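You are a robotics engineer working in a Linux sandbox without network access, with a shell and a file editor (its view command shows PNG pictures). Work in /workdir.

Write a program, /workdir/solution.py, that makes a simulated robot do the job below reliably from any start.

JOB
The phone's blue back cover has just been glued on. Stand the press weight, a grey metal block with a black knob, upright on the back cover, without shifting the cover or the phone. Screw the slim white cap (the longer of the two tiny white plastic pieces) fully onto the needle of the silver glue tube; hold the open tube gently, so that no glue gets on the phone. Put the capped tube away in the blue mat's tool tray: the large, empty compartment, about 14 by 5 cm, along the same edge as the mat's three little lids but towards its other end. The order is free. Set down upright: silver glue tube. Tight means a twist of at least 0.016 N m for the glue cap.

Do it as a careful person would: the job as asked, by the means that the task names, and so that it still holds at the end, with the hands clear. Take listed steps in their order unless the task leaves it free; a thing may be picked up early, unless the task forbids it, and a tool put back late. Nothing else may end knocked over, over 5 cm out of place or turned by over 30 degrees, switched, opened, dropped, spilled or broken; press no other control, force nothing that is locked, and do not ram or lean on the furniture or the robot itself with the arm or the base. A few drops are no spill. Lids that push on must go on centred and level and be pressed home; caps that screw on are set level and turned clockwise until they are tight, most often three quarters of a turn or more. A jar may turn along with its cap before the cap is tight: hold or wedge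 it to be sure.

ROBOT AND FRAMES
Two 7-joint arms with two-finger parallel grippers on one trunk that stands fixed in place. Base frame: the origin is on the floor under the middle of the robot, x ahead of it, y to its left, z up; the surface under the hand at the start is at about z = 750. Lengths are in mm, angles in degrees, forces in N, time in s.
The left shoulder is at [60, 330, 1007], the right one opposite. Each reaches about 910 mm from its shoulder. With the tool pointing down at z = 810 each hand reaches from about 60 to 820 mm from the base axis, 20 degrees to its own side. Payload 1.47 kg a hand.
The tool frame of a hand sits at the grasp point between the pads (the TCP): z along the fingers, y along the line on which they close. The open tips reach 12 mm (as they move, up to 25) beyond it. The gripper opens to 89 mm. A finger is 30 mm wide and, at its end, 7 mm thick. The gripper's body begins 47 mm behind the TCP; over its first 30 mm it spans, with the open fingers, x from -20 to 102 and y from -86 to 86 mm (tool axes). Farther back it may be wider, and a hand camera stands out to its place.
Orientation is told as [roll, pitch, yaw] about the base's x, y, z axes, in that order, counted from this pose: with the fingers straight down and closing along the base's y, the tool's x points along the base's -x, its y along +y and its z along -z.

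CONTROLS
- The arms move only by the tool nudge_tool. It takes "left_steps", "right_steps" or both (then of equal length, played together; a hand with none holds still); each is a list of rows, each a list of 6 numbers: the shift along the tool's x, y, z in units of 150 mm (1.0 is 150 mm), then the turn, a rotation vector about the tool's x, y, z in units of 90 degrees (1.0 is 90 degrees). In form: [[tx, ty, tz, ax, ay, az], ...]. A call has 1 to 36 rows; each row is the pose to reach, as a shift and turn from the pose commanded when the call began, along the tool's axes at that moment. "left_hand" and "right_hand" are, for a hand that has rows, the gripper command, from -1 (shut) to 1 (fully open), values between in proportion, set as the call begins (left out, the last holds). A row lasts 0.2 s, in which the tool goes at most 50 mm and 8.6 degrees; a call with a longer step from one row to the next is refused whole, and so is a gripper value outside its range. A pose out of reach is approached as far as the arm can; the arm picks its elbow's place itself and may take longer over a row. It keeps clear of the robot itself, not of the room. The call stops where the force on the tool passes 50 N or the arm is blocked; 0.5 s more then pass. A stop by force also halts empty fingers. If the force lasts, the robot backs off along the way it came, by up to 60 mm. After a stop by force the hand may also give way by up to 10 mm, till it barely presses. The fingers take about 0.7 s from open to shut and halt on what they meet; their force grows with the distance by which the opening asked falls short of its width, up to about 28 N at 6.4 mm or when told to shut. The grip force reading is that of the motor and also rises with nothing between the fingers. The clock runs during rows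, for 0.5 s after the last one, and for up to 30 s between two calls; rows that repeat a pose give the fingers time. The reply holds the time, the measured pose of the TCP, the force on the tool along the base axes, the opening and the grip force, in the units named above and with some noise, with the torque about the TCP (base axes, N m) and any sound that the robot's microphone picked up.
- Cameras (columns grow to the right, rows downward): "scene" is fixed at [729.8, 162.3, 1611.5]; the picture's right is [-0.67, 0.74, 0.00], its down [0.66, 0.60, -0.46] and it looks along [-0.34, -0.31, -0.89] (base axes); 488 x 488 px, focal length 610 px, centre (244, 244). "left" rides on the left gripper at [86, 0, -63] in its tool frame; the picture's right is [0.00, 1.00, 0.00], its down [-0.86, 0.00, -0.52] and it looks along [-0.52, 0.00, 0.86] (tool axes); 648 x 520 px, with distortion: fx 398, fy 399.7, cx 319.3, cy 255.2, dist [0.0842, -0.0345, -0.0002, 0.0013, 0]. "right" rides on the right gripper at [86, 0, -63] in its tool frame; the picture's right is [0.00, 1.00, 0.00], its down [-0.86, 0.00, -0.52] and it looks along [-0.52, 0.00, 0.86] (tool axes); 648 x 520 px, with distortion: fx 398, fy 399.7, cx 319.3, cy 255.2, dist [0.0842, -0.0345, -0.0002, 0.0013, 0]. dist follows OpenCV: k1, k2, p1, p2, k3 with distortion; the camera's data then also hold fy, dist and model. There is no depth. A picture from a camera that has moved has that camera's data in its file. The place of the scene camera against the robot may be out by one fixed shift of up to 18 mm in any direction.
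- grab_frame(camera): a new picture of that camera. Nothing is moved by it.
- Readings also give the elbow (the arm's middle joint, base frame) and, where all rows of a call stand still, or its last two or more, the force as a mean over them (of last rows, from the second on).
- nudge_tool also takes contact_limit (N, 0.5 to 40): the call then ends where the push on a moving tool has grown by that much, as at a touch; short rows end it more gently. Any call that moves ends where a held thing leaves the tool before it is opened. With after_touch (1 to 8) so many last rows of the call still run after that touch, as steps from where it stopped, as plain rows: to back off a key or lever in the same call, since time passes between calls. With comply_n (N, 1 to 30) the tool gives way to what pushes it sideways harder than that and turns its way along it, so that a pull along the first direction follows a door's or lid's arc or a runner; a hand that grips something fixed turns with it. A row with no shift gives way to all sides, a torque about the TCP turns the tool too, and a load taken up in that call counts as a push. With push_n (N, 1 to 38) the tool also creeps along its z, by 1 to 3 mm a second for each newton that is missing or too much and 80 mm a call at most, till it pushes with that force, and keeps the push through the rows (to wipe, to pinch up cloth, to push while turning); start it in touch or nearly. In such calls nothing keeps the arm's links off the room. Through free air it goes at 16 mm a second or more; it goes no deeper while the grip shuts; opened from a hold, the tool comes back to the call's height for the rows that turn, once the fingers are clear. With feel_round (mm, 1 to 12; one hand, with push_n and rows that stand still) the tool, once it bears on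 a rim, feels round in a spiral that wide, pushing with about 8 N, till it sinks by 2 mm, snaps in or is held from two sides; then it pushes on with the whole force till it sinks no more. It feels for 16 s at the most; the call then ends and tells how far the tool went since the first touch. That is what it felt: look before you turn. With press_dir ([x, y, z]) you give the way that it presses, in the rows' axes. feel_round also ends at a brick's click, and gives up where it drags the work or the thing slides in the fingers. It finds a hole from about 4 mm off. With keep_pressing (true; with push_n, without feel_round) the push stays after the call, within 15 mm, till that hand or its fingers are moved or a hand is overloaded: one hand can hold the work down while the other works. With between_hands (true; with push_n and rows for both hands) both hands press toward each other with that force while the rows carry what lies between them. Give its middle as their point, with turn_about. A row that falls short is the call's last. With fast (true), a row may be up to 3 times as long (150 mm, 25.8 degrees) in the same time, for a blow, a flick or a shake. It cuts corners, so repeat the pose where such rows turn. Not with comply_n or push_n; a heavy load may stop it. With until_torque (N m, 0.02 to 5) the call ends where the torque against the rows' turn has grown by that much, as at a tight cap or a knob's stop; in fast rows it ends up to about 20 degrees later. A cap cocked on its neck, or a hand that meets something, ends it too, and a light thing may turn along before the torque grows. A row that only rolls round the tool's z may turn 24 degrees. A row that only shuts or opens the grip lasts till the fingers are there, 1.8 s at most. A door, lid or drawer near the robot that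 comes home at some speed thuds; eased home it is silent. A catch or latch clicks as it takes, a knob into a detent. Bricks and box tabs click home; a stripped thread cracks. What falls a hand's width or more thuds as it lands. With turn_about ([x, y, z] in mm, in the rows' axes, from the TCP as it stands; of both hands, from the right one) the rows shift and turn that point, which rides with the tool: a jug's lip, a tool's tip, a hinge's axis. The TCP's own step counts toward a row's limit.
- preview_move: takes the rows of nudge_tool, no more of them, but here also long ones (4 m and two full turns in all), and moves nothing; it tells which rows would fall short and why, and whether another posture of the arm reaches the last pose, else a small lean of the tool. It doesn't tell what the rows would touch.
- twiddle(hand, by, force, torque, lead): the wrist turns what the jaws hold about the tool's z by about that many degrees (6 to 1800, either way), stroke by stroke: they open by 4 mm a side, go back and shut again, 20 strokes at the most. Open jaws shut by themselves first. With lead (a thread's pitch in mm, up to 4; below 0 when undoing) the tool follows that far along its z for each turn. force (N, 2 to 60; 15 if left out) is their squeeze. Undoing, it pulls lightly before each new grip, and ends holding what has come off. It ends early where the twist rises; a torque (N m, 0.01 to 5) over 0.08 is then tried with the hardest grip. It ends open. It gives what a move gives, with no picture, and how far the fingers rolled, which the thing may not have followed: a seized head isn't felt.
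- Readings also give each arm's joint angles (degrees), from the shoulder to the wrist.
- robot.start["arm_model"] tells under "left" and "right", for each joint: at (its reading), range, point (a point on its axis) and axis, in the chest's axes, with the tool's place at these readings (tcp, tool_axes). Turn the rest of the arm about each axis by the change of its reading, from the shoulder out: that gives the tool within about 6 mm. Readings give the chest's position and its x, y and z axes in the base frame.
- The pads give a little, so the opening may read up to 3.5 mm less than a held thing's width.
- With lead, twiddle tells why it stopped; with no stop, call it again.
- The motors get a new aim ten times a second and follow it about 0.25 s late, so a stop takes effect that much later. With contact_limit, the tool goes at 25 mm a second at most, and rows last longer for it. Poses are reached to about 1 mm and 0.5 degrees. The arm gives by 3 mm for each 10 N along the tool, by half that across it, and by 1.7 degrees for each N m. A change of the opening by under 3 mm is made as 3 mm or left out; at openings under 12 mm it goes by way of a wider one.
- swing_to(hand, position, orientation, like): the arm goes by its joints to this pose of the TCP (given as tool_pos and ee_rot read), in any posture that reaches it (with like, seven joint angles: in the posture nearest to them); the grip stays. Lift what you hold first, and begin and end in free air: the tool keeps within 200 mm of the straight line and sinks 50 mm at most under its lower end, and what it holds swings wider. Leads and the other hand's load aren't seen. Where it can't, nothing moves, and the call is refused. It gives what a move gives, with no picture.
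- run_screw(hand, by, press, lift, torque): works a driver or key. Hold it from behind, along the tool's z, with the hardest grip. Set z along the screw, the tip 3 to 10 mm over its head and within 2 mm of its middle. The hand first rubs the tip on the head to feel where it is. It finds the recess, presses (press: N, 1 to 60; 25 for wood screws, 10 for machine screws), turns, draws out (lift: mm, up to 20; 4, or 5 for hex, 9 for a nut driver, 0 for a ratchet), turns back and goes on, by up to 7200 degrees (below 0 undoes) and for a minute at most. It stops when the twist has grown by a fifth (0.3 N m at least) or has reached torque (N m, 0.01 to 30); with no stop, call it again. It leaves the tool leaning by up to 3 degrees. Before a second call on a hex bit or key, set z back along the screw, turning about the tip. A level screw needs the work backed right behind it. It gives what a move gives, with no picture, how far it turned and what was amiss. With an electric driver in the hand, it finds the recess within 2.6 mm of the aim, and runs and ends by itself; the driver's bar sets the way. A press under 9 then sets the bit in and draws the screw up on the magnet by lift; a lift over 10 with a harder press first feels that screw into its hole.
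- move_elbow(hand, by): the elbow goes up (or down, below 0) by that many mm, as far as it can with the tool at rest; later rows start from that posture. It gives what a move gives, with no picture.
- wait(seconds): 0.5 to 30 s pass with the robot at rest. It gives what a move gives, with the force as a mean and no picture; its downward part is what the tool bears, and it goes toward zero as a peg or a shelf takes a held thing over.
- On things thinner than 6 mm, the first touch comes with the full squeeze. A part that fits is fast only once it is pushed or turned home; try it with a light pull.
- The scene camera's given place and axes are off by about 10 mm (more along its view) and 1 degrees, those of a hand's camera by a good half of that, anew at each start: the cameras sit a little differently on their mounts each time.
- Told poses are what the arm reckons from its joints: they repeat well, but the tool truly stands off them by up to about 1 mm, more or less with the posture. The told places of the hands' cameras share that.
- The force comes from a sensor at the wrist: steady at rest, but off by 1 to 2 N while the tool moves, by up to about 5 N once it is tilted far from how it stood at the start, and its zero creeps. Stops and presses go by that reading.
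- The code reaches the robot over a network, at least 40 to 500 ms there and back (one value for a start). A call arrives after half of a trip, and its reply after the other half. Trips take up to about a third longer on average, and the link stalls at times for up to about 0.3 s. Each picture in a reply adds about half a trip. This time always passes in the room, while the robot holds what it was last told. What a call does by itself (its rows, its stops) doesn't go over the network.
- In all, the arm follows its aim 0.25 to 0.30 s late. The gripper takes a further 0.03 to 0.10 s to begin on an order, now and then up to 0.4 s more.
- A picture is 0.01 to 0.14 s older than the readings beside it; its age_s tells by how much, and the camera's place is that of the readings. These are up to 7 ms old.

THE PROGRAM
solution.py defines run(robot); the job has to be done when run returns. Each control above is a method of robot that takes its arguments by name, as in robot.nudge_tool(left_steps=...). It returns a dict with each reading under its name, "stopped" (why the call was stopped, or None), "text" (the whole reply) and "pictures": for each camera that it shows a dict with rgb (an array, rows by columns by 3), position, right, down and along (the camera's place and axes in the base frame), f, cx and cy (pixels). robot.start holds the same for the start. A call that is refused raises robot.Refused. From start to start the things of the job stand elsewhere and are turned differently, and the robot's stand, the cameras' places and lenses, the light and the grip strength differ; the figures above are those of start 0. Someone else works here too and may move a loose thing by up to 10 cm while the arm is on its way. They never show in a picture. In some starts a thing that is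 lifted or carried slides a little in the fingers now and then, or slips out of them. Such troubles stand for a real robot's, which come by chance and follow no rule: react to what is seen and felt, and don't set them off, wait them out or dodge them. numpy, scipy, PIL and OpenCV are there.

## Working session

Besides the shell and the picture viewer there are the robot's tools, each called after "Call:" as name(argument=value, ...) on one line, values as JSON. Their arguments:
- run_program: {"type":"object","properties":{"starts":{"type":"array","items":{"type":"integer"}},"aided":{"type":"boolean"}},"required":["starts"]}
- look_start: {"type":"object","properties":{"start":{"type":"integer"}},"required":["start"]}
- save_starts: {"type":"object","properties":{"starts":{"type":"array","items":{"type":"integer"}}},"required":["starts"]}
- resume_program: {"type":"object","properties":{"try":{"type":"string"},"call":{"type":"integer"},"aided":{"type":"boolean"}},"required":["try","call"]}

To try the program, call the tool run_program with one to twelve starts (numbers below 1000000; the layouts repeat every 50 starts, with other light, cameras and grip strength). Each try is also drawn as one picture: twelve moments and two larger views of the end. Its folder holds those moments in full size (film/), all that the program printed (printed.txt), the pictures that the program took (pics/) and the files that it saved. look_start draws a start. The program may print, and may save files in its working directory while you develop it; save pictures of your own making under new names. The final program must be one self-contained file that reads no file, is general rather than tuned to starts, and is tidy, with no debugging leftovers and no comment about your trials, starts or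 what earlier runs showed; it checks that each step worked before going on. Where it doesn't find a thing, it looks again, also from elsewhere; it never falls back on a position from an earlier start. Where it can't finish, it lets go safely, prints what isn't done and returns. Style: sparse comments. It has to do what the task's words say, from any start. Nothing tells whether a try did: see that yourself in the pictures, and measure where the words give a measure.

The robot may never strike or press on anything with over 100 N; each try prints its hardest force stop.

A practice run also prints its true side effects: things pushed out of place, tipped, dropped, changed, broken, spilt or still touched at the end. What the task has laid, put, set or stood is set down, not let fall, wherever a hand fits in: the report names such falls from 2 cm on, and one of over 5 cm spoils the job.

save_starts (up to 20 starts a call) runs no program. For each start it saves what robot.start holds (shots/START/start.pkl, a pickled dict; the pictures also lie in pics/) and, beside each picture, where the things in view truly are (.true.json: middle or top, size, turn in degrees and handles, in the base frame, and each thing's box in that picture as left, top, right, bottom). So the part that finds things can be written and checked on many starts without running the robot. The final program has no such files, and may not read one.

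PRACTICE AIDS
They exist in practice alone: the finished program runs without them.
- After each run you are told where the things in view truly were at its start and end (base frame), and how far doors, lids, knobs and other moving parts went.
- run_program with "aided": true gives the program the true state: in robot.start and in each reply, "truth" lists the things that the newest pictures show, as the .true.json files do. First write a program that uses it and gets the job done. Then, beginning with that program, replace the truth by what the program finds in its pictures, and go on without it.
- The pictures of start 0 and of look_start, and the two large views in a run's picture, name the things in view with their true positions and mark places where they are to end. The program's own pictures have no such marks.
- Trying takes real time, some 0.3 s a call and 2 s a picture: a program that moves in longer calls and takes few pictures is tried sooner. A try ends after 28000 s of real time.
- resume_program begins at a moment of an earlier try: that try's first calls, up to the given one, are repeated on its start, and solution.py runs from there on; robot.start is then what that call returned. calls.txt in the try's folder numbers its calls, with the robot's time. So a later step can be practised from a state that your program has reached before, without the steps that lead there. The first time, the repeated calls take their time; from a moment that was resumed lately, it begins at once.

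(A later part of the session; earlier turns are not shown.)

```bash
cd /workdir && cat src/c_job.py
```

```text
# Places on the mat, from its middle: along its length towards the tray's end, and across towards the tray's edge.
TRAY = (106.0, 112.0)
WORK_SPOTS = [(145.0, across) for across in (-50.0, -20.0, 10.0, 35.0)]
PLAIN_PATCH, PLAIN_UP_TO = (-165.0, -95.0), 50.0
LOOKOUTS = [(100.0, -10.0), (-140.0, -10.0), (60.0, 240.0), (-180.0, 240.0), (290.0, 180.0)]

CAP_LEAN = 45.0
# Ways to take the lying tube: distance from its middle towards the needle, turn of the hand against it, and lean.
STANDING_PINCH = (20, 0, -12)
SHIFTING_PINCHES = [(station, turn, lean) for lean in (5, 30) for station in (10, -8, -24) for turn in (0, 180)]
GENTLE, FIRM, TIGHT_TWIST = 7.0, 14.0, 0.05
# The standing tube rocks over if it is let go leaning back, so it is set down leaning a little to its front.
FRONT_LEAN = 0.8
TRIES = 12


def place_on(spot, along, across):
    return spot.place + along * direction(spot.angle) + across * direction(spot.angle + 90)


def body_width(station):
    return 35.3 - 0.2 * station


def offsets(spot, point):
    return np.array([direction(spot.angle), direction(spot.angle + 90)]) @ (point - spot.place)


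def inside(spot, size, point):
    return (abs(offsets(spot, point)) < size / 2).all()


class Job:
    def __init__(self, robot):
        readings = dict(robot.start)
        self.left, self.right = Hand(robot, "left", readings), Hand(robot, "right", readings)
        self.mat = self.tray = self.work_spot = self.cover = self.tube = None
        self.misses = []
        self.turned = 0.0
        self.tight = self.weighted = self.checked = False

    @property
    def stowed(self):
        return bool(self.tube) and self.tube.name == STANDING[1] and inside(self.tray, TRAY_SIZE, self.tube.place)

    def grounded(self, point):
        for spot, size in ((self.cover, COVER_SIZE), (self.mat, MAT_SIZE)):
            if spot and inside(spot, size, point):
                return at_height(point, spot.place[2])
        return at_height(point, TABLE_Z)

    def find(self, view, names, near, reach):
        spots = [fit(view, name, at_height(near, MAT_Z), reach) for name in names]
        spot = best(s for s in spots if s.name not in LYING or not inside(self.cover, COVER_SIZE, s.place))
        for _ in range(2):
            if self.grounded(spot.place)[2] != spot.place[2]:
                spot = fit(view, spot.name, self.grounded(spot.place), 12, spot.angle)
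        return trusted(spot)

    def seek(self, hand, names, first):
        """Looks over the table part by part, and checks from closer by what it finds."""
        for lookout in LOOKOUTS[first:] + LOOKOUTS[:first]:
            with suppress(Trouble):
                point = place_on(self.mat, *lookout)
                rough = self.find(hand.look_at(point, 430), names, point, 280)
                return self.find(hand.look_at(rough.place, 280), names, rough.place, 110)
        raise Trouble(f"the {names[0].split()[-1]} is nowhere to be seen")

    def confirm(self, hand, spot, slack):
        now = trusted(fit(hand.look(), spot.name, spot.place, 2 * slack, spot.angle), 0.8)
        require(gap(now.place, spot.place) < slack, f"the {spot.name} has been moved")
        return now

    def survey(self):
        self.left.park()
        self.right.park()
        scene = View(self.right.call("grab_frame", camera="scene")["pictures"]["scene"])
        ahead = np.array([500.0, 0.0, MAT_Z])
        rough = fit(scene, "mat", ahead, 400)
        centre = rough.place if rough.score > MODELS["mat"].least else ahead
        for hand in (self.left, self.right):
            hand.calibrate(centre + [70, 0, 0])
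            self.left.park()
        for shift in ([-25, 0, 0], [40, -120, 0], [40, 120, 0]):
            with suppress(Trouble):
                view = self.right.look_at(centre + shift, 430, heading=0, lean=31)
                mat = trusted(fit(view, "mat", centre, 200))
                self.cover = trusted(fit(view, "cover", at_height(mat.place, COVER_Z), 150))
                self.mat = mat._replace(angle=tray_side(view, mat))
                self.tray = self.mat._replace(place=place_on(self.mat, *TRAY))
                self.work_spot = min((place_on(self.mat, *s) for s in WORK_SPOTS), key=lambda p: abs(p[0] - 490))
                return
        raise Trouble("the mat and the phone are nowhere to be seen")

    def find_tube(self):
        self.tube = self.seek(self.right, LYING + STANDING, 0)

    def obstacles(self):
        """Points all over the top of the phone, and of the weight once it stands there."""
        along, across = np.mgrid[-81:82:9, -42:43:7].reshape(2, -1, 1)
        weight = 24 * (abs(along) < 45) * (abs(across) < 30) + 28 * (np.hypot(along, across) < 15)
        return place_on(self.cover, along, across) + self.weighted * weight * UP

    def reach_tube(self):
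        """Goes above the first pinch that is clear of the phone, within reach and has not failed there yet."""
        hand, tube = self.right, self.tube
        handy = abs(wrap(tube.angle - self.mat.angle - 180)) < 45 and offsets(self.mat, tube.place)[1] < PLAIN_UP_TO
        for pinch in [STANDING_PINCH] * int(handy) + SHIFTING_PINCHES:
            station, turn, lean = pinch
            grasp = tube.place + station * direction(tube.angle) + (fingers_below(lean) + 1.5) * UP
            failed = any(old == pinch and gap(place, grasp) < 6 for old, place in self.misses)
            if not failed and clearance([(grasp, attitude(tube.angle + turn, lean))], self.obstacles()) > 2.5:
                self.misses.append((pinch, grasp))
                with suppress(Trouble):
                    hand.travel(grasp + 40 * UP, tube.angle + turn, lean, body_width(station) + 15)
                    return pinch, grasp
        self.misses.clear()
        raise Trouble("there is no way to take hold of the tube")

    def pinch_tube(self):
        """Takes the lying tube by its body; until it is sealed, only as firmly as needed."""
        hand, force = self.right, FIRM if self.tight else GENTLE
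        pinch, grasp = self.reach_tube()
        seen = self.confirm(hand, self.tube, 14)
        hand.feel(grasp, 3)
        require(hand.place[2] < grasp[2] + 7.5, "the fingers do not get down beside the tube")
        self.confirm(hand, seen, 9)
        width = body_width(pinch[0]) - force / 3.5
        for _ in range(4):
            hand.grip(width)
            if 0.72 < hand.squeeze / force < 1.36:
                self.misses.clear()
                return pinch
            width += np.clip((hand.squeeze - force) / 3, -2, 2)
            hand.grip(width + 9)
        raise Trouble("the tube is not held with the right force")

    def shift_tube(self, station, turn, lean):
        """Lays the pinched tube down where there is room to stand it up."""
        hand, along = self.right, self.mat.angle + 180
        grasp = self.work_spot + (TUBE_LENGTH / 2 + station - 15) * direction(along) + (fingers_below(lean) + 1.5) * UP
        over = grasp + 26 * UP
        hand.follow(hand.path((at_height(hand.place, over[2]), None, None), (over, None, None), (over, along + turn, None), step=20))
        hand.feel(grasp, 1.5, 2)
        hand.grip(hand.width + 18)
        self.tube = None

    def stand_tube(self):
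        hand, tube, spot = self.right, self.tube, self.work_spot
        pinch = self.pinch_tube()
        if pinch != STANDING_PINCH:
            return self.shift_tube(*pinch)
        tail = tube.place - TUBE_LENGTH / 2 * direction(tube.angle) + TUBE_RADIUS * UP
        held = hand.axes.T @ (tail - hand.place)
        start, heading, lean = hand.heading, hand.unwrap(self.mat.angle + 180, spot), hand.lean
        poses = [(hand.place + lift * UP, hand.axes) for lift in (2, 6, 10)]
        for tilt in 90.5 * ease(22 + int(abs(heading - start) / 5)):
            share = 1 - np.cos(np.radians(tilt))
            axes = attitude(start + share * (heading - start), lean + tilt)
            poses.append((tail + share * (spot + 8 * UP - tail) + 10 * UP - axes @ held, axes))
        hand.follow(poses)
        height = TUBE_LENGTH / 2 + pinch[0]
        gripped = hand.axes.T @ (height * UP) + held
        for _ in range(4):
            name = STANDING[LYING.index(tube.name)]
            tilt, angle = held_tube(hand.look(), name, hand.place + hand.axes @ gripped, height, hand.heading)
            excess = tilt - FRONT_LEAN * direction(angle + 90) @ direction(hand.heading)
            slipped = abs(excess) > 2
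            require(hand.lean + excess < 87, "the tube has turned in the fingers")
            hand.move(hand.place, lean=hand.lean + (excess if slipped else excess / 2))
            if not slipped:
                break
        require(hand.feel(hand.place - 36 * UP, 1.0, 1.3), "the tube does not touch the mat")
        hand.grip(55, 5)
        self.tube = tube._replace(place=spot)
        self.observe(STANDING)

    def observe(self, names):
        """Looks at the standing tube from the side, with a plain part of the mat behind its tip."""
        heading = bearing(place_on(self.mat, *PLAIN_PATCH) - self.tube.place)
        station = self.tube.place - 95 * direction(heading) + CAP_SEAT * UP
        if np.linalg.norm(self.right.place - station) > 8:
            self.right.travel(station, heading, 75, 55)
        self.tube = self.find(self.right.look(), STANDING, self.tube.place, 25)
        require(self.tube.name in names, f"the right camera shows a {self.tube.name}")

    def fetch_cap(self):
        """Picks the cap up by its closed half; returns where its mouth is in the tool frame."""
        def grasp():
            return cap.place - CAP_LENGTH / 2 * direction(cap.angle) + fingers_below(CAP_LEAN) * UP

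        hand = self.left
        cap = self.seek(hand, ["cap"], 1)
        hand.travel(grasp() + 25 * UP, cap.angle, CAP_LEAN, 22)
        cap = self.confirm(hand, cap, 6)
        hand.move(grasp() + 4 * UP, cap.angle, step=8)
        hand.feel(grasp() - 5.5 * UP, 1.0, 0.8)
        hand.move(hand.place + 0.8 * UP)
        cap = self.confirm(hand, cap, 3)
        hand.grip(0)
        require(6 < hand.width < 11, "the cap is not between the fingers")
        mouth = cap.place + CAP_LENGTH / 2 * direction(cap.angle) + CAP_RADIUS * UP
        return hand.axes.T @ (mouth - hand.place) * [1, 0, 1]

    def lower_cap(self, mouth, heading, lean):
        """Sights needle and cap with both cameras and slides the cap on; returns True if it went over the needle."""
        hand, tip = self.left, self.tube.place + TUBE_LENGTH * UP
        hand.move(tip + 22 * UP - attitude(heading, lean) @ mouth, heading, lean, step=20)
        views = [hand.look(), self.right.look()]
        nozzle = crossing(views, [sight(view, "nozzle", self.tube.place + NOZZLE_Z * UP, 10, 90) for view in views])
        eye, between = views[1].origin, hand.axes[:, 1]
        ray = sight(views[1], "mouth", hand.place + hand.axes @ mouth, 8, -90) - eye
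        offset = eye + ray * (between @ (hand.place - eye)) / (between @ ray) - hand.place
        above = at_height(nozzle, tip[2]) + 0.5 * direction(self.tube.angle + 90) - offset
        hand.settle(above + 9 * UP)
        if not hand.feel(above - 14 * UP, 1.0, 2.5):
            hand.feel(above - 26 * UP, 1.2, 0.8)
        return hand.place[2] < above[2] - 10

    def cap_tube(self):
        hand, heading, lean = self.left, self.mat.angle - 90, CAP_LEAN - 93
        self.observe(STANDING[:1])
        mouth = self.fetch_cap()
        source = (hand.place + 35 * UP, hand.heading, CAP_LEAN)
        beside_phone = self.cover.place + 75 * direction(self.mat.angle + 90) + 55 * UP
        before_tube = self.tube.place - 70 * direction(self.mat.angle) + 155 * UP
        try:
            hand.follow(hand.path(source, (beside_phone, None, None), (before_tube, heading, lean), step=30))
            self.observe(STANDING[:1])
            require(any(self.lower_cap(mouth, heading, lean) for _ in range(3)), "the cap does not go over the needle")
        except Trouble:
            if hand.holds:
                hand.follow(hand.path((at_height(hand.place, before_tube[2] + 20), None, None),
                                      (source[0] + 80 * UP, *source[1:]), source))
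            raise
        self.turned, self.tight = 0.0, False
        hand.release_cap()
        hand.move(hand.place + 25 * direction(heading) + 45 * UP, step=15)
        hand.move(at_height(hand.place - 150 * direction(self.mat.angle), CLEAR_Z), lean=0)
        hand.park()
        self.observe(STANDING[1:])

    def check_weight(self):
        view = self.right.look_at(self.cover.place, 300)
        self.cover = trusted(fit(view, "cover", self.cover.place, 110))
        weight = fit(view, "weight", self.cover.place, 30)
        self.weighted = weight.score > MODELS["weight"].least and inside(self.cover, np.array([50, 20]), weight.place)

    def carry_path(self, hand, weight, lean):
        """A way onto the cover for the gripped weight, turning it along the cover as far as reach and the tube allow."""
        side = direction(self.cover.angle + 90)
        side *= np.sign(side @ (weight.place - self.cover.place))
        turn = wrap(self.cover.angle - weight.angle, 180)
        knob = hand.axes.T @ (weight.place + KNOB_Z * UP - hand.place)
        tube = self.tube.place + np.arange(0, 113, 16)[:, None] * UP if self.tube and self.tube.name in STANDING else None
        for end in hand.heading + np.array([turn, turn - 180 * np.sign(turn), 0.7 * turn, 0.35 * turn, 0]):
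            over = self.cover.place + (KNOB_Z + 14) * UP - attitude(end, lean) @ knob
            poses = hand.path((at_height(hand.place, over[2]), None, None), (over + 90 * side, end, lean),
                              (over, end, lean), step=20)
            if (tube is None or clearance(poses + [(over - 14 * UP, poses[-1][1])], tube) > 15) and hand.reaches(poses):
                return poses
        raise Trouble("there is no way for the weight onto the cover")

    def place_weight(self):
        self.check_weight()
        if self.weighted:
            return
        weight = self.seek(self.right, ["weight"], 2)
        hand = min((self.left, self.right), key=lambda h: gap(h.shoulder, weight.place))
        if hand is self.left:
            self.right.park()
        heading = hand.outward(weight.place)
        lean = np.clip((gap(hand.shoulder, weight.place) - 650) / 4, 15, 60)
        reach = KNOB_Z * UP - attitude(heading, lean) @ [0, 0, 15]
        hand.travel(weight.place + reach + 35 * UP, heading, lean, 50)
        weight = self.confirm(hand, weight, 8)
        require(not hand.feel(weight.place + reach, 4), "the fingers do not get down beside the knob")
        weight = self.confirm(hand, weight, 6)
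        poses = self.carry_path(hand, weight, lean)
        hand.grip(0)
        require(18 < hand.width < 28, "the knob is not between the fingers")
        hand.follow(poses)
        require(hand.feel(hand.place - 24 * UP, 2.5, 0.8), "the weight does not touch the cover")
        hand.move(hand.place - 1.5 * UP)
        hand.grip(50)
        hand.rise()
        self.left.park()
        self.check_weight()
        require(self.weighted, "the weight is not on the cover")

    def take_cap(self):
        """Sights the standing tube from two sides and grips its cap from above, with the pads along its tail."""
        hand, top = self.right, (CAP_SEAT + CAP_LENGTH) * UP
        outward = hand.outward(self.tube.place)
        heading = outward + min(135 + wrap(self.tube.angle - outward - 135, 180), 155)
        if gap(hand.place, self.tube.place) > 10:
            hand.travel(self.tube.place + top + 55 * UP, heading - 90, 0)
        else:
            hand.move(self.tube.place + top + 55 * UP, lean=0, step=15)
            hand.grip(OPEN)
            hand.roll(hand.heading - heading + 90)
        views = [hand.look()]
        hand.roll(-90)
        views.append(hand.look())
        spots = [self.find(view, STANDING[1:], self.tube.place, 15) for view in views]
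        self.tube = spots[0]._replace(place=crossing(views, [spot.place for spot in spots]))
        grasp = self.tube.place + 0.6 * direction(self.tube.angle + 90) + top + 8 * UP
        hand.move(grasp + 24 * UP, heading, 0, 24)
        require(not hand.feel(grasp, 1.0), "the fingers do not get down beside the cap")
        hand.settle(grasp, heading, 0)
        hand.grip(0)
        require(6 < hand.width < 11, "the cap is not between the fingers")

    def tighten(self):
        """Screws the cap down by half turns, pressing the tube onto the mat so that it does not turn along freely."""
        hand = self.right
        for _ in range(5):
            self.take_cap()
            end = hand.heading - (180 if self.turned + 180 < THREAD - 40 else 225)
            for _ in range(6):
                before = hand.heading
                stopped = hand.roll(before - end, 12, pause=4, push_n=7, until_torque=TIGHT_TWIST)
                self.turned += before - hand.heading
                self.tight = bool(stopped) and self.turned > THREAD
                if self.tight or hand.heading < end + 5:
                    break
            hand.send(np.zeros((7, 6)), push_n=2)
            hand.release_cap()
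            if self.tight:
                return
        raise Trouble("the cap does not get tight")

    def stow(self):
        hand, tray = self.right, self.tray
        self.take_cap()
        outward = hand.outward(tray.place)
        heading = outward + wrap(hand.heading + tray.angle - self.tube.angle - outward, 180)
        hand.move(hand.place + 18 * UP, step=8)
        hand.move(at_height(tray.place, hand.place[2]), heading, 0, step=25)
        require(hand.feel(hand.place - 26 * UP, 1.0, 0.9), "the tube does not touch the tray")
        hand.release_cap()
        self.tube = self.tube._replace(place=tray.place)

    def check(self):
        """A last look at both results, once the hand is away from them."""
        self.check_weight()
        self.tube = self.find(self.right.look_at(self.tray.place, 280), LYING + STANDING, self.tray.place, 60)
        self.checked = self.stowed and self.weighted

    def wanted(self):
        if not self.mat:
            return [self.survey]
        state = self.tube and self.tube.name
        return [step for step, due in ((self.find_tube, not state), (self.stand_tube, state in LYING),
                                       (self.cap_tube, state == STANDING[0]),
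                                       (self.tighten, state == STANDING[1] and not self.tight),
                                       (self.place_weight, not self.weighted),
                                       (self.stow, state == STANDING[1] and not self.stowed),
                                       (self.check, self.stowed and self.weighted and not self.checked)) if due]

    def attempt(self, step):
        try:
            step()
        except Trouble as trouble:
            print(f"{step.__name__}: {trouble}")
            for undo in (self.left.let_go, self.right.let_go, self.left.park):
                with suppress(Trouble):
                    undo()
            if step != self.place_weight:
                self.tube = None


def run(robot):
    job, tries = Job(robot), Counter()
    while steps := [step for step in job.wanted() if tries[step] < (2 * TRIES if step == job.find_tube else TRIES)]:
        tries[steps[0]] += 1
        job.attempt(steps[0])
    for hand in (job.left, job.right):
        with suppress(Trouble):
            hand.park()
    for done, task in ((job.weighted, "the weight is not on the cover"), (job.tight, "the cap is not tight on the tube"),
                       (job.stowed, "the tube is not standing in the tray")):
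        if not done:
            print(f"Not done: {task}.")
```

```bash
cd /workdir && cat dev/harness.py dev/build.sh dev/sm.py dev/ed.py; ls dev; ls
```

```text
import pickle,time,traceback
DEV=dict(truth={},views=[],log=open('log.txt','w'),clock=0,job=None)
KEEP=('press weight','phone back cover','glue tube','glue cap','mat tool tray')
def say(*a): print('%.0f'%DEV['clock'],*a,file=DEV['log'],flush=True)
def brief(n):
    t=DEV['truth'].get(n); return '%s y%d t%d'%([int(v) for v in t['centre']],t['yaw'],t['tilt']) if t else '-'
class Spy:
    def __init__(s,r): s.r=r; s.start=r.start; s.Refused=r.Refused; s.keep(r.start)
    def keep(s,rep):
        for t in rep.get('truth',[]): DEV['truth'][t['name']]=t
        DEV['clock']=rep.get('clock',DEV['clock'])
        for l in rep.get('text','').split('\n'):
            if any(w in l for w in('sound','heard','microphone','out of reach','fall short')): say('   !!',l[:200])
        return rep
    def __getattr__(s,n):
        def f(**k):
            try: return s.keep(getattr(s.r,n)(**k))
            except s.Refused as e: say('   REFUSED',n,str(e)[:200]); raise
        return f
def state(h): return '%s %s h%.0f l%.0f w%.1f g%.1f F%s j6 %.0f'%(h.side[0],h.place.round(1),h.heading,h.lean,h.width,h.squeeze,h.reading('ft_force'),h.reading('joint angles')[5])
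def keepview(v,**m):
    v.meta=dict(m,truth={k:dict(DEV['truth'][k]) for k in KEEP if k in DEV['truth']}); v.index=len(DEV['views']); DEV['views'].append(v); return v
_look=Hand.look
Hand.look=lambda self: keepview(_look(self),side=self.side,place=self.place,axes=self.axes,width=self.width)
_fit=fit
def fit(view,name,near,reach,*a):
    s=_fit(view,name,near,reach,*a); err=''
    key={'weight':'press weight','cover':'phone back cover','tube':'glue tube','nozzle':'glue tube','cap':'glue cap','mouth':'glue cap'}.get(name.split()[-1])
    if key in DEV['truth']: err='err %s | %s'%((s.place-DEV['truth'][key]['centre'])[:2].round(1),brief(key))
    say('     fit v%s'%getattr(view,'index','-'),name,'r%d'%reach,s.place.round(1),'a%.0f'%s.angle,'sc %.2f'%s.score,err); return s
def wrapm(cls,n,show):
    f=getattr(cls,n)
    def g(self,*a,**k):
        r=f(self,*a,**k); show(self,r,a,k); return r
    g.__name__=n; setattr(cls,n,g)
wrapm(Hand,'feel',lambda h,r,a,k: say('  feel',r,state(h)))
wrapm(Hand,'grip',lambda h,r,a,k: say('  grip %.1f'%a[0],state(h)))
wrapm(Hand,'roll',lambda h,r,a,k: k and say('  roll %.0f'%a[0],bool(r),state(h),'turned %.0f'%DEV['job'].turned))
wrapm(Hand,'release_cap',lambda h,r,a,k: None)
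wrapm(Hand,'travel',lambda h,r,a,k: say('  travel',h.side[0],h.place.round(),'h%.0f l%.0f'%(h.heading,h.lean),h.reading('joint angles').round()))
wrapm(Hand,'calibrate',lambda h,r,a,k: say('  mount',(h.mount[0]-CAMERA_PLACE).round(1)))
wrapm(Job,'reach_tube',lambda h,r,a,k: say('  PINCH',r[0]))
_held=held_tube
def held_tube(*a):
    r=_held(*a); say('  tilt',np.round(r,1),brief('glue tube')); return r
_attempt=Job.attempt
def attempt(self,step):
    DEV['job']=self; say('STEP',step.__name__); _attempt(self,step)
Job.attempt=attempt
_ti=Trouble.__init__
Trouble.__init__=lambda self,m: (_ti(self,m),say('  TROUBLE',m))[0]
FORCE=[]
_grip=Hand.grip
def grip(self,width,*a):
    if width==55 and 'front' in FORCE: FORCE.remove('front'); self.move(self.place+5*direction(self.heading+180)); say('  FORCED front')
    elif width==55 and 'back' in FORCE: FORCE.remove('back'); self.move(self.place+18*direction(self.heading),step=6); say('  FORCED back')
    return _grip(self,width,*a)
Hand.grip=grip
_move=Hand.move
RNG=np.random.default_rng()
def move(self,place,*a,**k):
    J=DEV['job']
    tag=next((f for f in FORCE[:1] if f.startswith(('drop','tip'))),None)
    if tag and J and J.tight and self.holds and self.width<12 and gap(place,J.tray.place)<1:
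        if tag=='tip':
            FORCE.remove(tag); _move(self,self.place-17*UP); self.grip(14); _move(self,self.place+30*direction(J.tube.angle+90+180*(direction(J.tube.angle+90)@direction(J.mat.angle)<0)),step=10); self.grip(40); raise Trouble('tipped')
        FORCE.remove(tag); part=float(tag[4:] or RNG.uniform(0.05,1))
        _move(self,self.place+part*(place-self.place),self.heading+part*(a[0]-self.heading),RNG.uniform(-5,5),**k); self.grip(40); say('  FORCED drop',round(part,2)); raise Trouble('forced')
    return _move(self,place,*a,**k)
Hand.move=move
_shift=Job.shift_tube
_stand=Job.stand_tube
def stand_tube(self):
    tag=next((f for f in FORCE[:1] if f.startswith('lay')),None)
    if not tag: return _stand(self)
    FORCE.remove(tag); al,ac,an=map(float,tag[3:].split('_')); h=self.right; st,turn,lean=self.pinch_tube()
    a=self.mat.angle+an; g=place_on(self.mat,al,ac)+st*direction(a)+(fingers_below(lean)+1.5)*UP; o=g+30*UP
    l2=max(lean,12)*(ac>100); g=g+(fingers_below(l2 or lean)-fingers_below(lean))*UP; w=self.work_spot+o[2]*UP-753*UP+40*direction(self.mat.angle+180)
    h.follow(h.path((at_height(h.place,o[2]),None,None),(w,None,None),(w,a+turn,None),(o,None,l2 or None),step=20)); h.feel(g,1.5,2); h.grip(h.width+10); h.rise(); say('  FORCED',tag); self.tube=None
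Job.stand_tube=stand_tube
_follow=Hand.follow
def follow(self,poses,*a):
    J=DEV['job']
    for tag,ok in (('cap',self.side=='left' and 6<self.width<11),('weight',18<self.width<28)):
        if tag in FORCE and self.holds and ok and len(poses)>10:
            FORCE.remove(tag); n=int(RNG.uniform(0.1,0.95 if tag=='cap' else 0.55)*len(poses)); _follow(self,poses[:n]); say('  FORCED',tag,state(self)); self.grip(self.width+25); raise Trouble('forced')
    return _follow(self,poses,*a)
Hand.follow=follow
_run=run
def run(robot):
    global TRIES
    TRIES+=2*len(FORCE)
    try: _run(Spy(robot))
    except Exception: say(traceback.format_exc()); raise
    finally:
        say('END',*[brief(n) for n in KEEP[:4]])
        pickle.dump(dict(views=[{k:x for k,x in v.__dict__.items() if k!='features'} for v in DEV['views']],calls=[]),open('data.pkl','wb'))
cd /workdir; cat src/a_core.py src/b_vision.py src/c_job.py > final.py
if [ "$1" = final ]; then cp final.py solution.py; else cat final.py dev/harness.py > solution.py; for f in "$@"; do echo "FORCE.append('$f')" >> solution.py; done; fi; python3 -m py_compile solution.py && wc -l solution.py
import sys,glob,re
for d in sorted(glob.glob(f'/workdir/runs/{sys.argv[1]}_start*'),key=lambda s:int(s.split('start')[-1])):
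    L=open(d+'/log.txt').read().split('\n'); out=[]; step=''; z=[]
    for l in L:
        p=l.split()
        if len(p)<2: continue
        if p[1]=='STEP': step=p[2]; out.append(step[:5] if step not in('survey','check') else '')
        elif p[1] in('TROUBLE','PINCH','REFUSED','FORCED','!!'): out.append('<%s %s>'%(p[0],' '.join(p[2:])[:60]))
        elif p[1]=='tilt': out.append('t(%s|%s)'%(re.search(r'\[\s*(\S+)',l).group(1),p[-1]))
        elif p[1]=='roll' and p[3]=='True': out.append('R%s'%p[-1])
        elif p[1]=='feel' and step=='stow' and p[2]=='True': out.append('z%s'%re.search(r'(\S+)\s*\]',l).group(1))
        elif p[1]=='fit' and step=='find_tube' and 'lying open' in l and 'r110' in l: out.append('{%s}'%l.split('| ')[-1])
        elif p[1]=='END': out.append('\n    '+l)
        elif 'Traceback' in l: out.append('CRASH')
    res=[]
    for o in out:
        k=re.sub(r'^<\d+ ','<',o)
        if o and not (o[0]=='<' and 'was refused' in o) and k not in [re.sub(r'^<\d+ ','<',r) for r in res[-3:] if r[0] in '<f']: res.append(o)
    t=' '.join(res); print(d.split('start')[-1]+':',t if len(t)<1700 else t[:1500]+' ... '+t[-170:])
def sub(path,old,new):
    s=open(path).read(); assert s.count(old)==1,(path,old[:60],s.count(old)); open(path,'w').write(s.replace(old,new))
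def between(path,a,b,new):
    s=open(path).read(); i=s.index(a); j=s.index(b,i); open(path,'w').write(s[:i]+new+s[j:])
A,B,C='/workdir/src/a_core.py','/workdir/src/b_vision.py','/workdir/src/c_job.py'
build.sh
c_job_v2.py
chk.py
data.py
e1.py
e10.py
e11.py
e12.py
e13.py
e14.py
e15.py
e2.py
e3.py
e4.py
e5.py
e6.py
e7.py
e8.py
e9.py
ed.py
ev.py
explib.py
fd.py
fing.py
fing2.py
fm.npy
g1.py
g2.py
g3.py
g4.py
g5.py
g6.py
handeye.py
harness.py
ik.py
lg.sh
lst.py
mont.py
sh.py
sm.py
solution_ctx4.py
src_ctx4
src_ctx5
summ.py
t1.py
t2.py
t3.py
t4.py
t5.py
t6.py
t7.py
t8.py
tr.py
x1.py
x2.py
xlib.py
__pycache__
dev
final.py
pics
runs
shots
solution.py
src
start0
```

```bash
cd /workdir && mkdir -p dev/src_ctx6 && cp src/*.py dev/src_ctx6/ && bash dev/build.sh final
```

```text
858 solution.py
```

Call:
run_program(starts=[50,77])

```text
start 50: the program ran to its end; ended at 332 s after 188 calls; force stops 0; side effects: none; picture: runs/052_start50/film.png
truly, at the start (base frame, mm): press weight middle [718.0, -95.0, 776.0], turned 63.0 degrees; phone back cover middle [484.0, 25.0, 762.0], turned -90.0 degrees; glue tube middle [501.0, -112.0, 766.0], turned 171.0 degrees; mat tool tray top [623.0, -137.0, 753.0], turned -90.0 degrees; precision screwdriver middle [520.0, -297.0, 757.0], turned 81.0 degrees; glue cap middle [482.0, 139.0, 757.0], turned -175.0 degrees; screwdriver swivel cap middle [455.0, -286.0, 759.0], turned to 0.0 degrees (shut 0.0, open 360.0); opened phone middle [484.0, 25.0, 757.0], turned -83.0 degrees; battery charger middle [533.0, -497.0, 758.0], turned -90.0 degrees; sensor ribbon middle [462.0, -18.0, 762.0]; paste jar lid middle [423.0, 300.0, 769.0], turned -90.0 degrees; metal opening pick middle [585.0, 105.0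, 755.0], turned -90.0 degrees; stained wipe middle [458.0, 271.0, 754.0], its own corners [[463.0, 239.0, 750.0], [457.0, 232.0, 751.0], [450.0, 240.0, 752.0], [450.0, 249.0, 753.0]], 31% lying open; dispensing tip middle [593.0, 151.0, 756.0], turned -144.0 degrees; holder thumb screw middle [546.0, 282.0, 772.0], turned to 0.0 degrees (shut 0.0, open 360.0); solder paste jar middle [423.0, 300.0, 760.0], turned -90.0 degrees
truly, at the end (base frame, mm): press weight middle [483.0, 26.0, 788.0], turned 96.0 degrees; phone back cover middle [484.0, 25.0, 762.0], turned -90.0 degrees; glue tube middle [622.0, -134.0, 806.0], turned 89.0 degrees; mat tool tray top [623.0, -137.0, 753.0], turned -90.0 degrees; paste jar lid middle [423.0, 300.0, 769.0], turned -90.0 degrees; solder paste jar middle [423.0, 300.0, 760.0], turned -90.0 degrees; screwdriver swivel cap middle [455.0, -286.0, 759.0], turned to 0.0 degrees (shut 0.0, open 360.0); stained wipe middle [458.0, 271.0, 754.0], its own corners [[463.0, 239.0, 750.0], [457.0, 232.0, 751.0], [450.0, 240.0, 752.0], [450.0, 249.0, 753.0]], 31% lying open; precision screwdriver middle [520.0, -297.0, 757.0], turned 81.0 degrees; purple wire middle [355.0, 421.0, 713.0]; battery charger middle [533.0, -497.0, 758.0], turned -90.0 degrees; charger switch middle [506.0, -549.0, 769.0], slid to 0.0 (shut 0.0, open 10.0); sprung holder jaw middle [592.0, 272.0, 762.0], slid to -0.0 (shut 0.0, open 24.0); circuit board holder middle [589.0, 275.0, 760.0], turned -102.0 degrees; glue stripper motor middle [651.0, 366.0, 774.0], turned 22.0 degrees; orange wire middle [348.0, 551.0, 695.0]
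truly, parts that move: screwdriver swivel cap turns from 0 (shut) to 360 (open) degrees: 0 at the start, 0 to 0 on the way, 0 at the end; holder thumb screw turns from 0 (shut) to 360 (open) degrees: 0 at the start, 0 to 0 on the way, 0 at the end; holder backstop slides from 0 (shut) to 20 (open) mm: 0 at the start, 0 to 0 on the way, 0 at the end; stripper switch slides from 0 (shut) to 8 (open) mm: 0 at the start, 0 to 0 on the way, 0 at the end; sprung holder jaw slides from 0 (shut) to 24 (open) mm: -0 at the start, -0 to -0 on the way, -0 at the end; charger switch slides from 0 (shut) to 10 (open) mm: 0 at the start, 0 to 0 on the way, 0 at the end; right mat lid turns from 0 (shut) to 150 (open) degrees: -0 at the start, -0 to -0 on the way, -0 at the end; middle mat lid turns from 0 (shut) to 150 (open) degrees: -0 at the start, -0 to -0 on the way, -0 at the end
stand_tube: the lying open tube is not where it was looked for

start 77: the program ran to its end; ended at 290 s after 173 calls; force stops 0; side effects: none; picture: runs/052_start77/film.png
truly, at the start (base frame, mm): press weight middle [820.0, -53.0, 776.0], turned -50.0 degrees; phone back cover middle [434.0, 25.0, 762.0], turned -90.0 degrees; glue tube middle [451.0, -112.0, 766.0], turned 171.0 degrees; mat tool tray top [572.0, -137.0, 753.0], turned -90.0 degrees; glue cap middle [433.0, 139.0, 757.0], turned -175.0 degrees; paste jar lid middle [373.0, 300.0, 769.0], turned -90.0 degrees; holder thumb screw middle [496.0, 282.0, 772.0], turned to 0.0 degrees (shut 0.0, open 360.0); stained wipe middle [408.0, 271.0, 754.0], its own corners [[413.0, 239.0, 750.0], [407.0, 232.0, 751.0], [400.0, 239.0, 752.0], [400.0, 248.0, 753.0]], 31% lying open; holder backstop middle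 [496.0, 282.0, 760.0], slid to 0.0 (shut 0.0, open 20.0); solder paste jar middle [373.0, 300.0, 760.0], turned -90.0 degrees; screwdriver swivel cap middle [405.0, -286.0, 759.0], turned to 0.0 degrees (shut 0.0, open 360.0); sprung holder jaw middle [542.0, 272.0, 762.0], slid to -0.0 (shut 0.0, open 24.0); dispensing tip middle [543.0, 151.0, 756.0], turned -144.0 degrees; precision screwdriver middle [470.0, -297.0, 757.0], turned 81.0 degrees; circuit board holder middle [539.0, 275.0, 760.0], turned -102.0 degrees; metal opening pick middle [535.0, 105.0, 755.0], turned -90.0 degrees
truly, at the end (base frame, mm): press weight middle [435.0, 28.0, 788.0], turned -85.0 degrees; phone back cover middle [434.0, 25.0, 762.0], turned -90.0 degrees; glue tube middle [572.0, -137.0, 806.0], turned 91.0 degrees; mat tool tray top [573.0, -137.0, 753.0], turned -90.0 degrees; paste jar lid middle [373.0, 300.0, 769.0], turned -90.0 degrees; solder paste jar middle [373.0, 300.0, 760.0], turned -90.0 degrees; screwdriver swivel cap middle [405.0, -286.0, 759.0], turned to 0.0 degrees (shut 0.0, open 360.0); precision screwdriver middle [470.0, -297.0, 757.0], turned 81.0 degrees; stained wipe middle [408.0, 271.0, 754.0], its own corners [[413.0, 239.0, 750.0], [407.0, 232.0, 751.0], [400.0, 239.0, 752.0], [400.0, 248.0, 753.0]], 31% lying open; battery charger middle [483.0, -497.0, 758.0], turned -90.0 degrees; charger switch middle [456.0, -549.0, 769.0], slid to 0.0 (shut 0.0, open 10.0); sprung holder jaw middle [542.0, 272.0, 762.0], slid to -0.0 (shut 0.0, open 24.0); glue stripper motor middle [601.0, 366.0, 774.0], turned 22.0 degrees; circuit board holder middle [539.0, 275.0, 760.0], turned -102.0 degrees; stripper rod middle [628.0, 299.0, 773.0], turned to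 0.0 degrees (shut 0.0, open 360.0); glue cap middle [572.0, -137.0, 850.0], turned -168.0 degrees
truly, parts that move: holder thumb screw turns from 0 (shut) to 360 (open) degrees: 0 at the start, 0 to 0 on the way, 0 at the end; holder backstop slides from 0 (shut) to 20 (open) mm: 0 at the start, 0 to 0 on the way, 0 at the end; screwdriver swivel cap turns from 0 (shut) to 360 (open) degrees: 0 at the start, 0 to 0 on the way, 0 at the end; sprung holder jaw slides from 0 (shut) to 24 (open) mm: -0 at the start, -0 to -0 on the way, -0 at the end; stripper switch slides from 0 (shut) to 8 (open) mm: 0 at the start, 0 to 0 on the way, 0 at the end; temperature dial turns from 0 (shut) to 240 (open) degrees: 0 at the start, 0 to 0 on the way, 0 at the end; holder side jaw slides from 0 (shut) to 16 (open) mm: 0 at the start, 0 to 0 on the way, 0 at the end; stripper rod turns from 0 (shut) to 360 (open) degrees: 0 at the start, 0 to 0 on the way, 0 at the end
```

View /workdir/runs/052_start50/film.png

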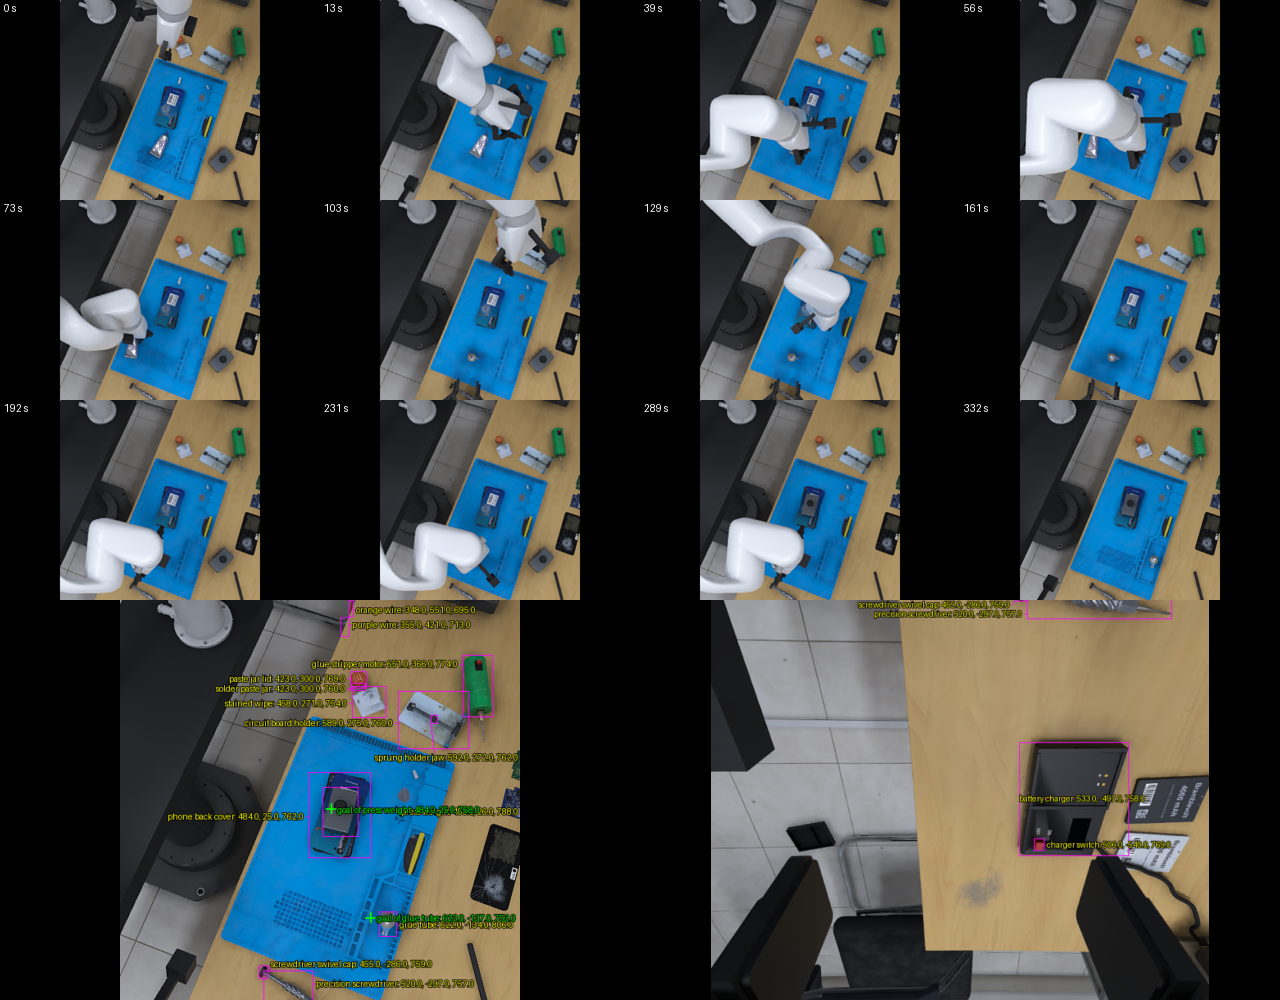

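```bash
cd /workdir && ls runs/052_start50 runs/052_start50/film; head -c 1500 runs/052_start50/calls.txt; du -sh runs; df -h . | tail -1
```

```text
runs/052_start50:
calls.txt
film
film.png
pics
printed.txt
solution.py

runs/052_start50/film:
00_0s.png
01_13s.png
02_39s.png
03_56s.png
04_73s.png
05_103s.png
06_129s.png
07_161s.png
08_192s.png
09_231s.png
10_289s.png
11_332s.png
1 2.2 s swing_to
2 3.1 s nudge_tool
3 6.3 s swing_to
4 7.2 s nudge_tool
5 7.4 s grab_frame
6 12.2 s swing_to
7 13.3 s nudge_tool
8 13.5 s grab_frame
9 16.6 s nudge_tool
10 21.1 s swing_to
11 22.0 s nudge_tool
12 26.5 s swing_to
13 27.6 s nudge_tool
14 27.8 s grab_frame
15 30.6 s swing_to
16 31.6 s nudge_tool
17 31.7 s grab_frame
18 34.3 s swing_to
19 35.2 s nudge_tool
20 35.4 s grab_frame
21 39.2 s swing_to
22 40.3 s nudge_tool
23 40.6 s grab_frame
24 44.6 s nudge_tool
25 46.5 s swing_to
26 48.6 s nudge_tool
27 48.8 s grab_frame
28 50.6 s nudge_tool
29 53.2 s nudge_tool
30 55.0 s swing_to
31 56.0 s nudge_tool
32 56.1 s grab_frame
33 60.4 s swing_to
34 61.5 s nudge_tool
35 61.7 s grab_frame
36 65.7 s nudge_tool
37 67.8 s swing_to
38 70.0 s nudge_tool
39 70.2 s grab_frame
40 73.2 s nudge_tool
41 73.4 s grab_frame
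42 75.0 s nudge_tool
43 80.3 s nudge_tool
44 81.9 s nudge_tool
45 82.1 s grab_frame
46 84.9 s nudge_tool
47 88.8 s nudge_tool
48 90.0 s nudge_tool
49 92.0 s nudge_tool
50 94.5 s nudge_tool
51 96.0 s swing_to
52 98.0 s nudge_tool
53 98.2 s grab_frame
54 99.3 s grab_frame
55 103.2 s swing_to
56 104.1 s nudge_tool
57 104.3 s grab_frame
58 106.2 s swing_to
59 107.4 s nudge_tool
60 107.5 s grab_frame
61 110.3 s nudge_tool
62 113.4 s swing_to
63 115.5 s nudge_tool
64 115.7 s grab_frame
65 117.6 s nudge_tool
66 119.7 s nudge_tool
67 120.9 s nudge_tool
68 121.8 s nudge_tool
69 122.0 s grab_frame
70 123.5 s nudge_tool
71 128.9 s nudge_tool
72 132.8 s nudge_tool
73 133.0 s grab_3.8G	runs
/dev/vda        252G  5.3G   76G   7% /
```

```bash
cd /workdir && bash dev/build.sh back cap weight
```

```text
960 solution.py
```

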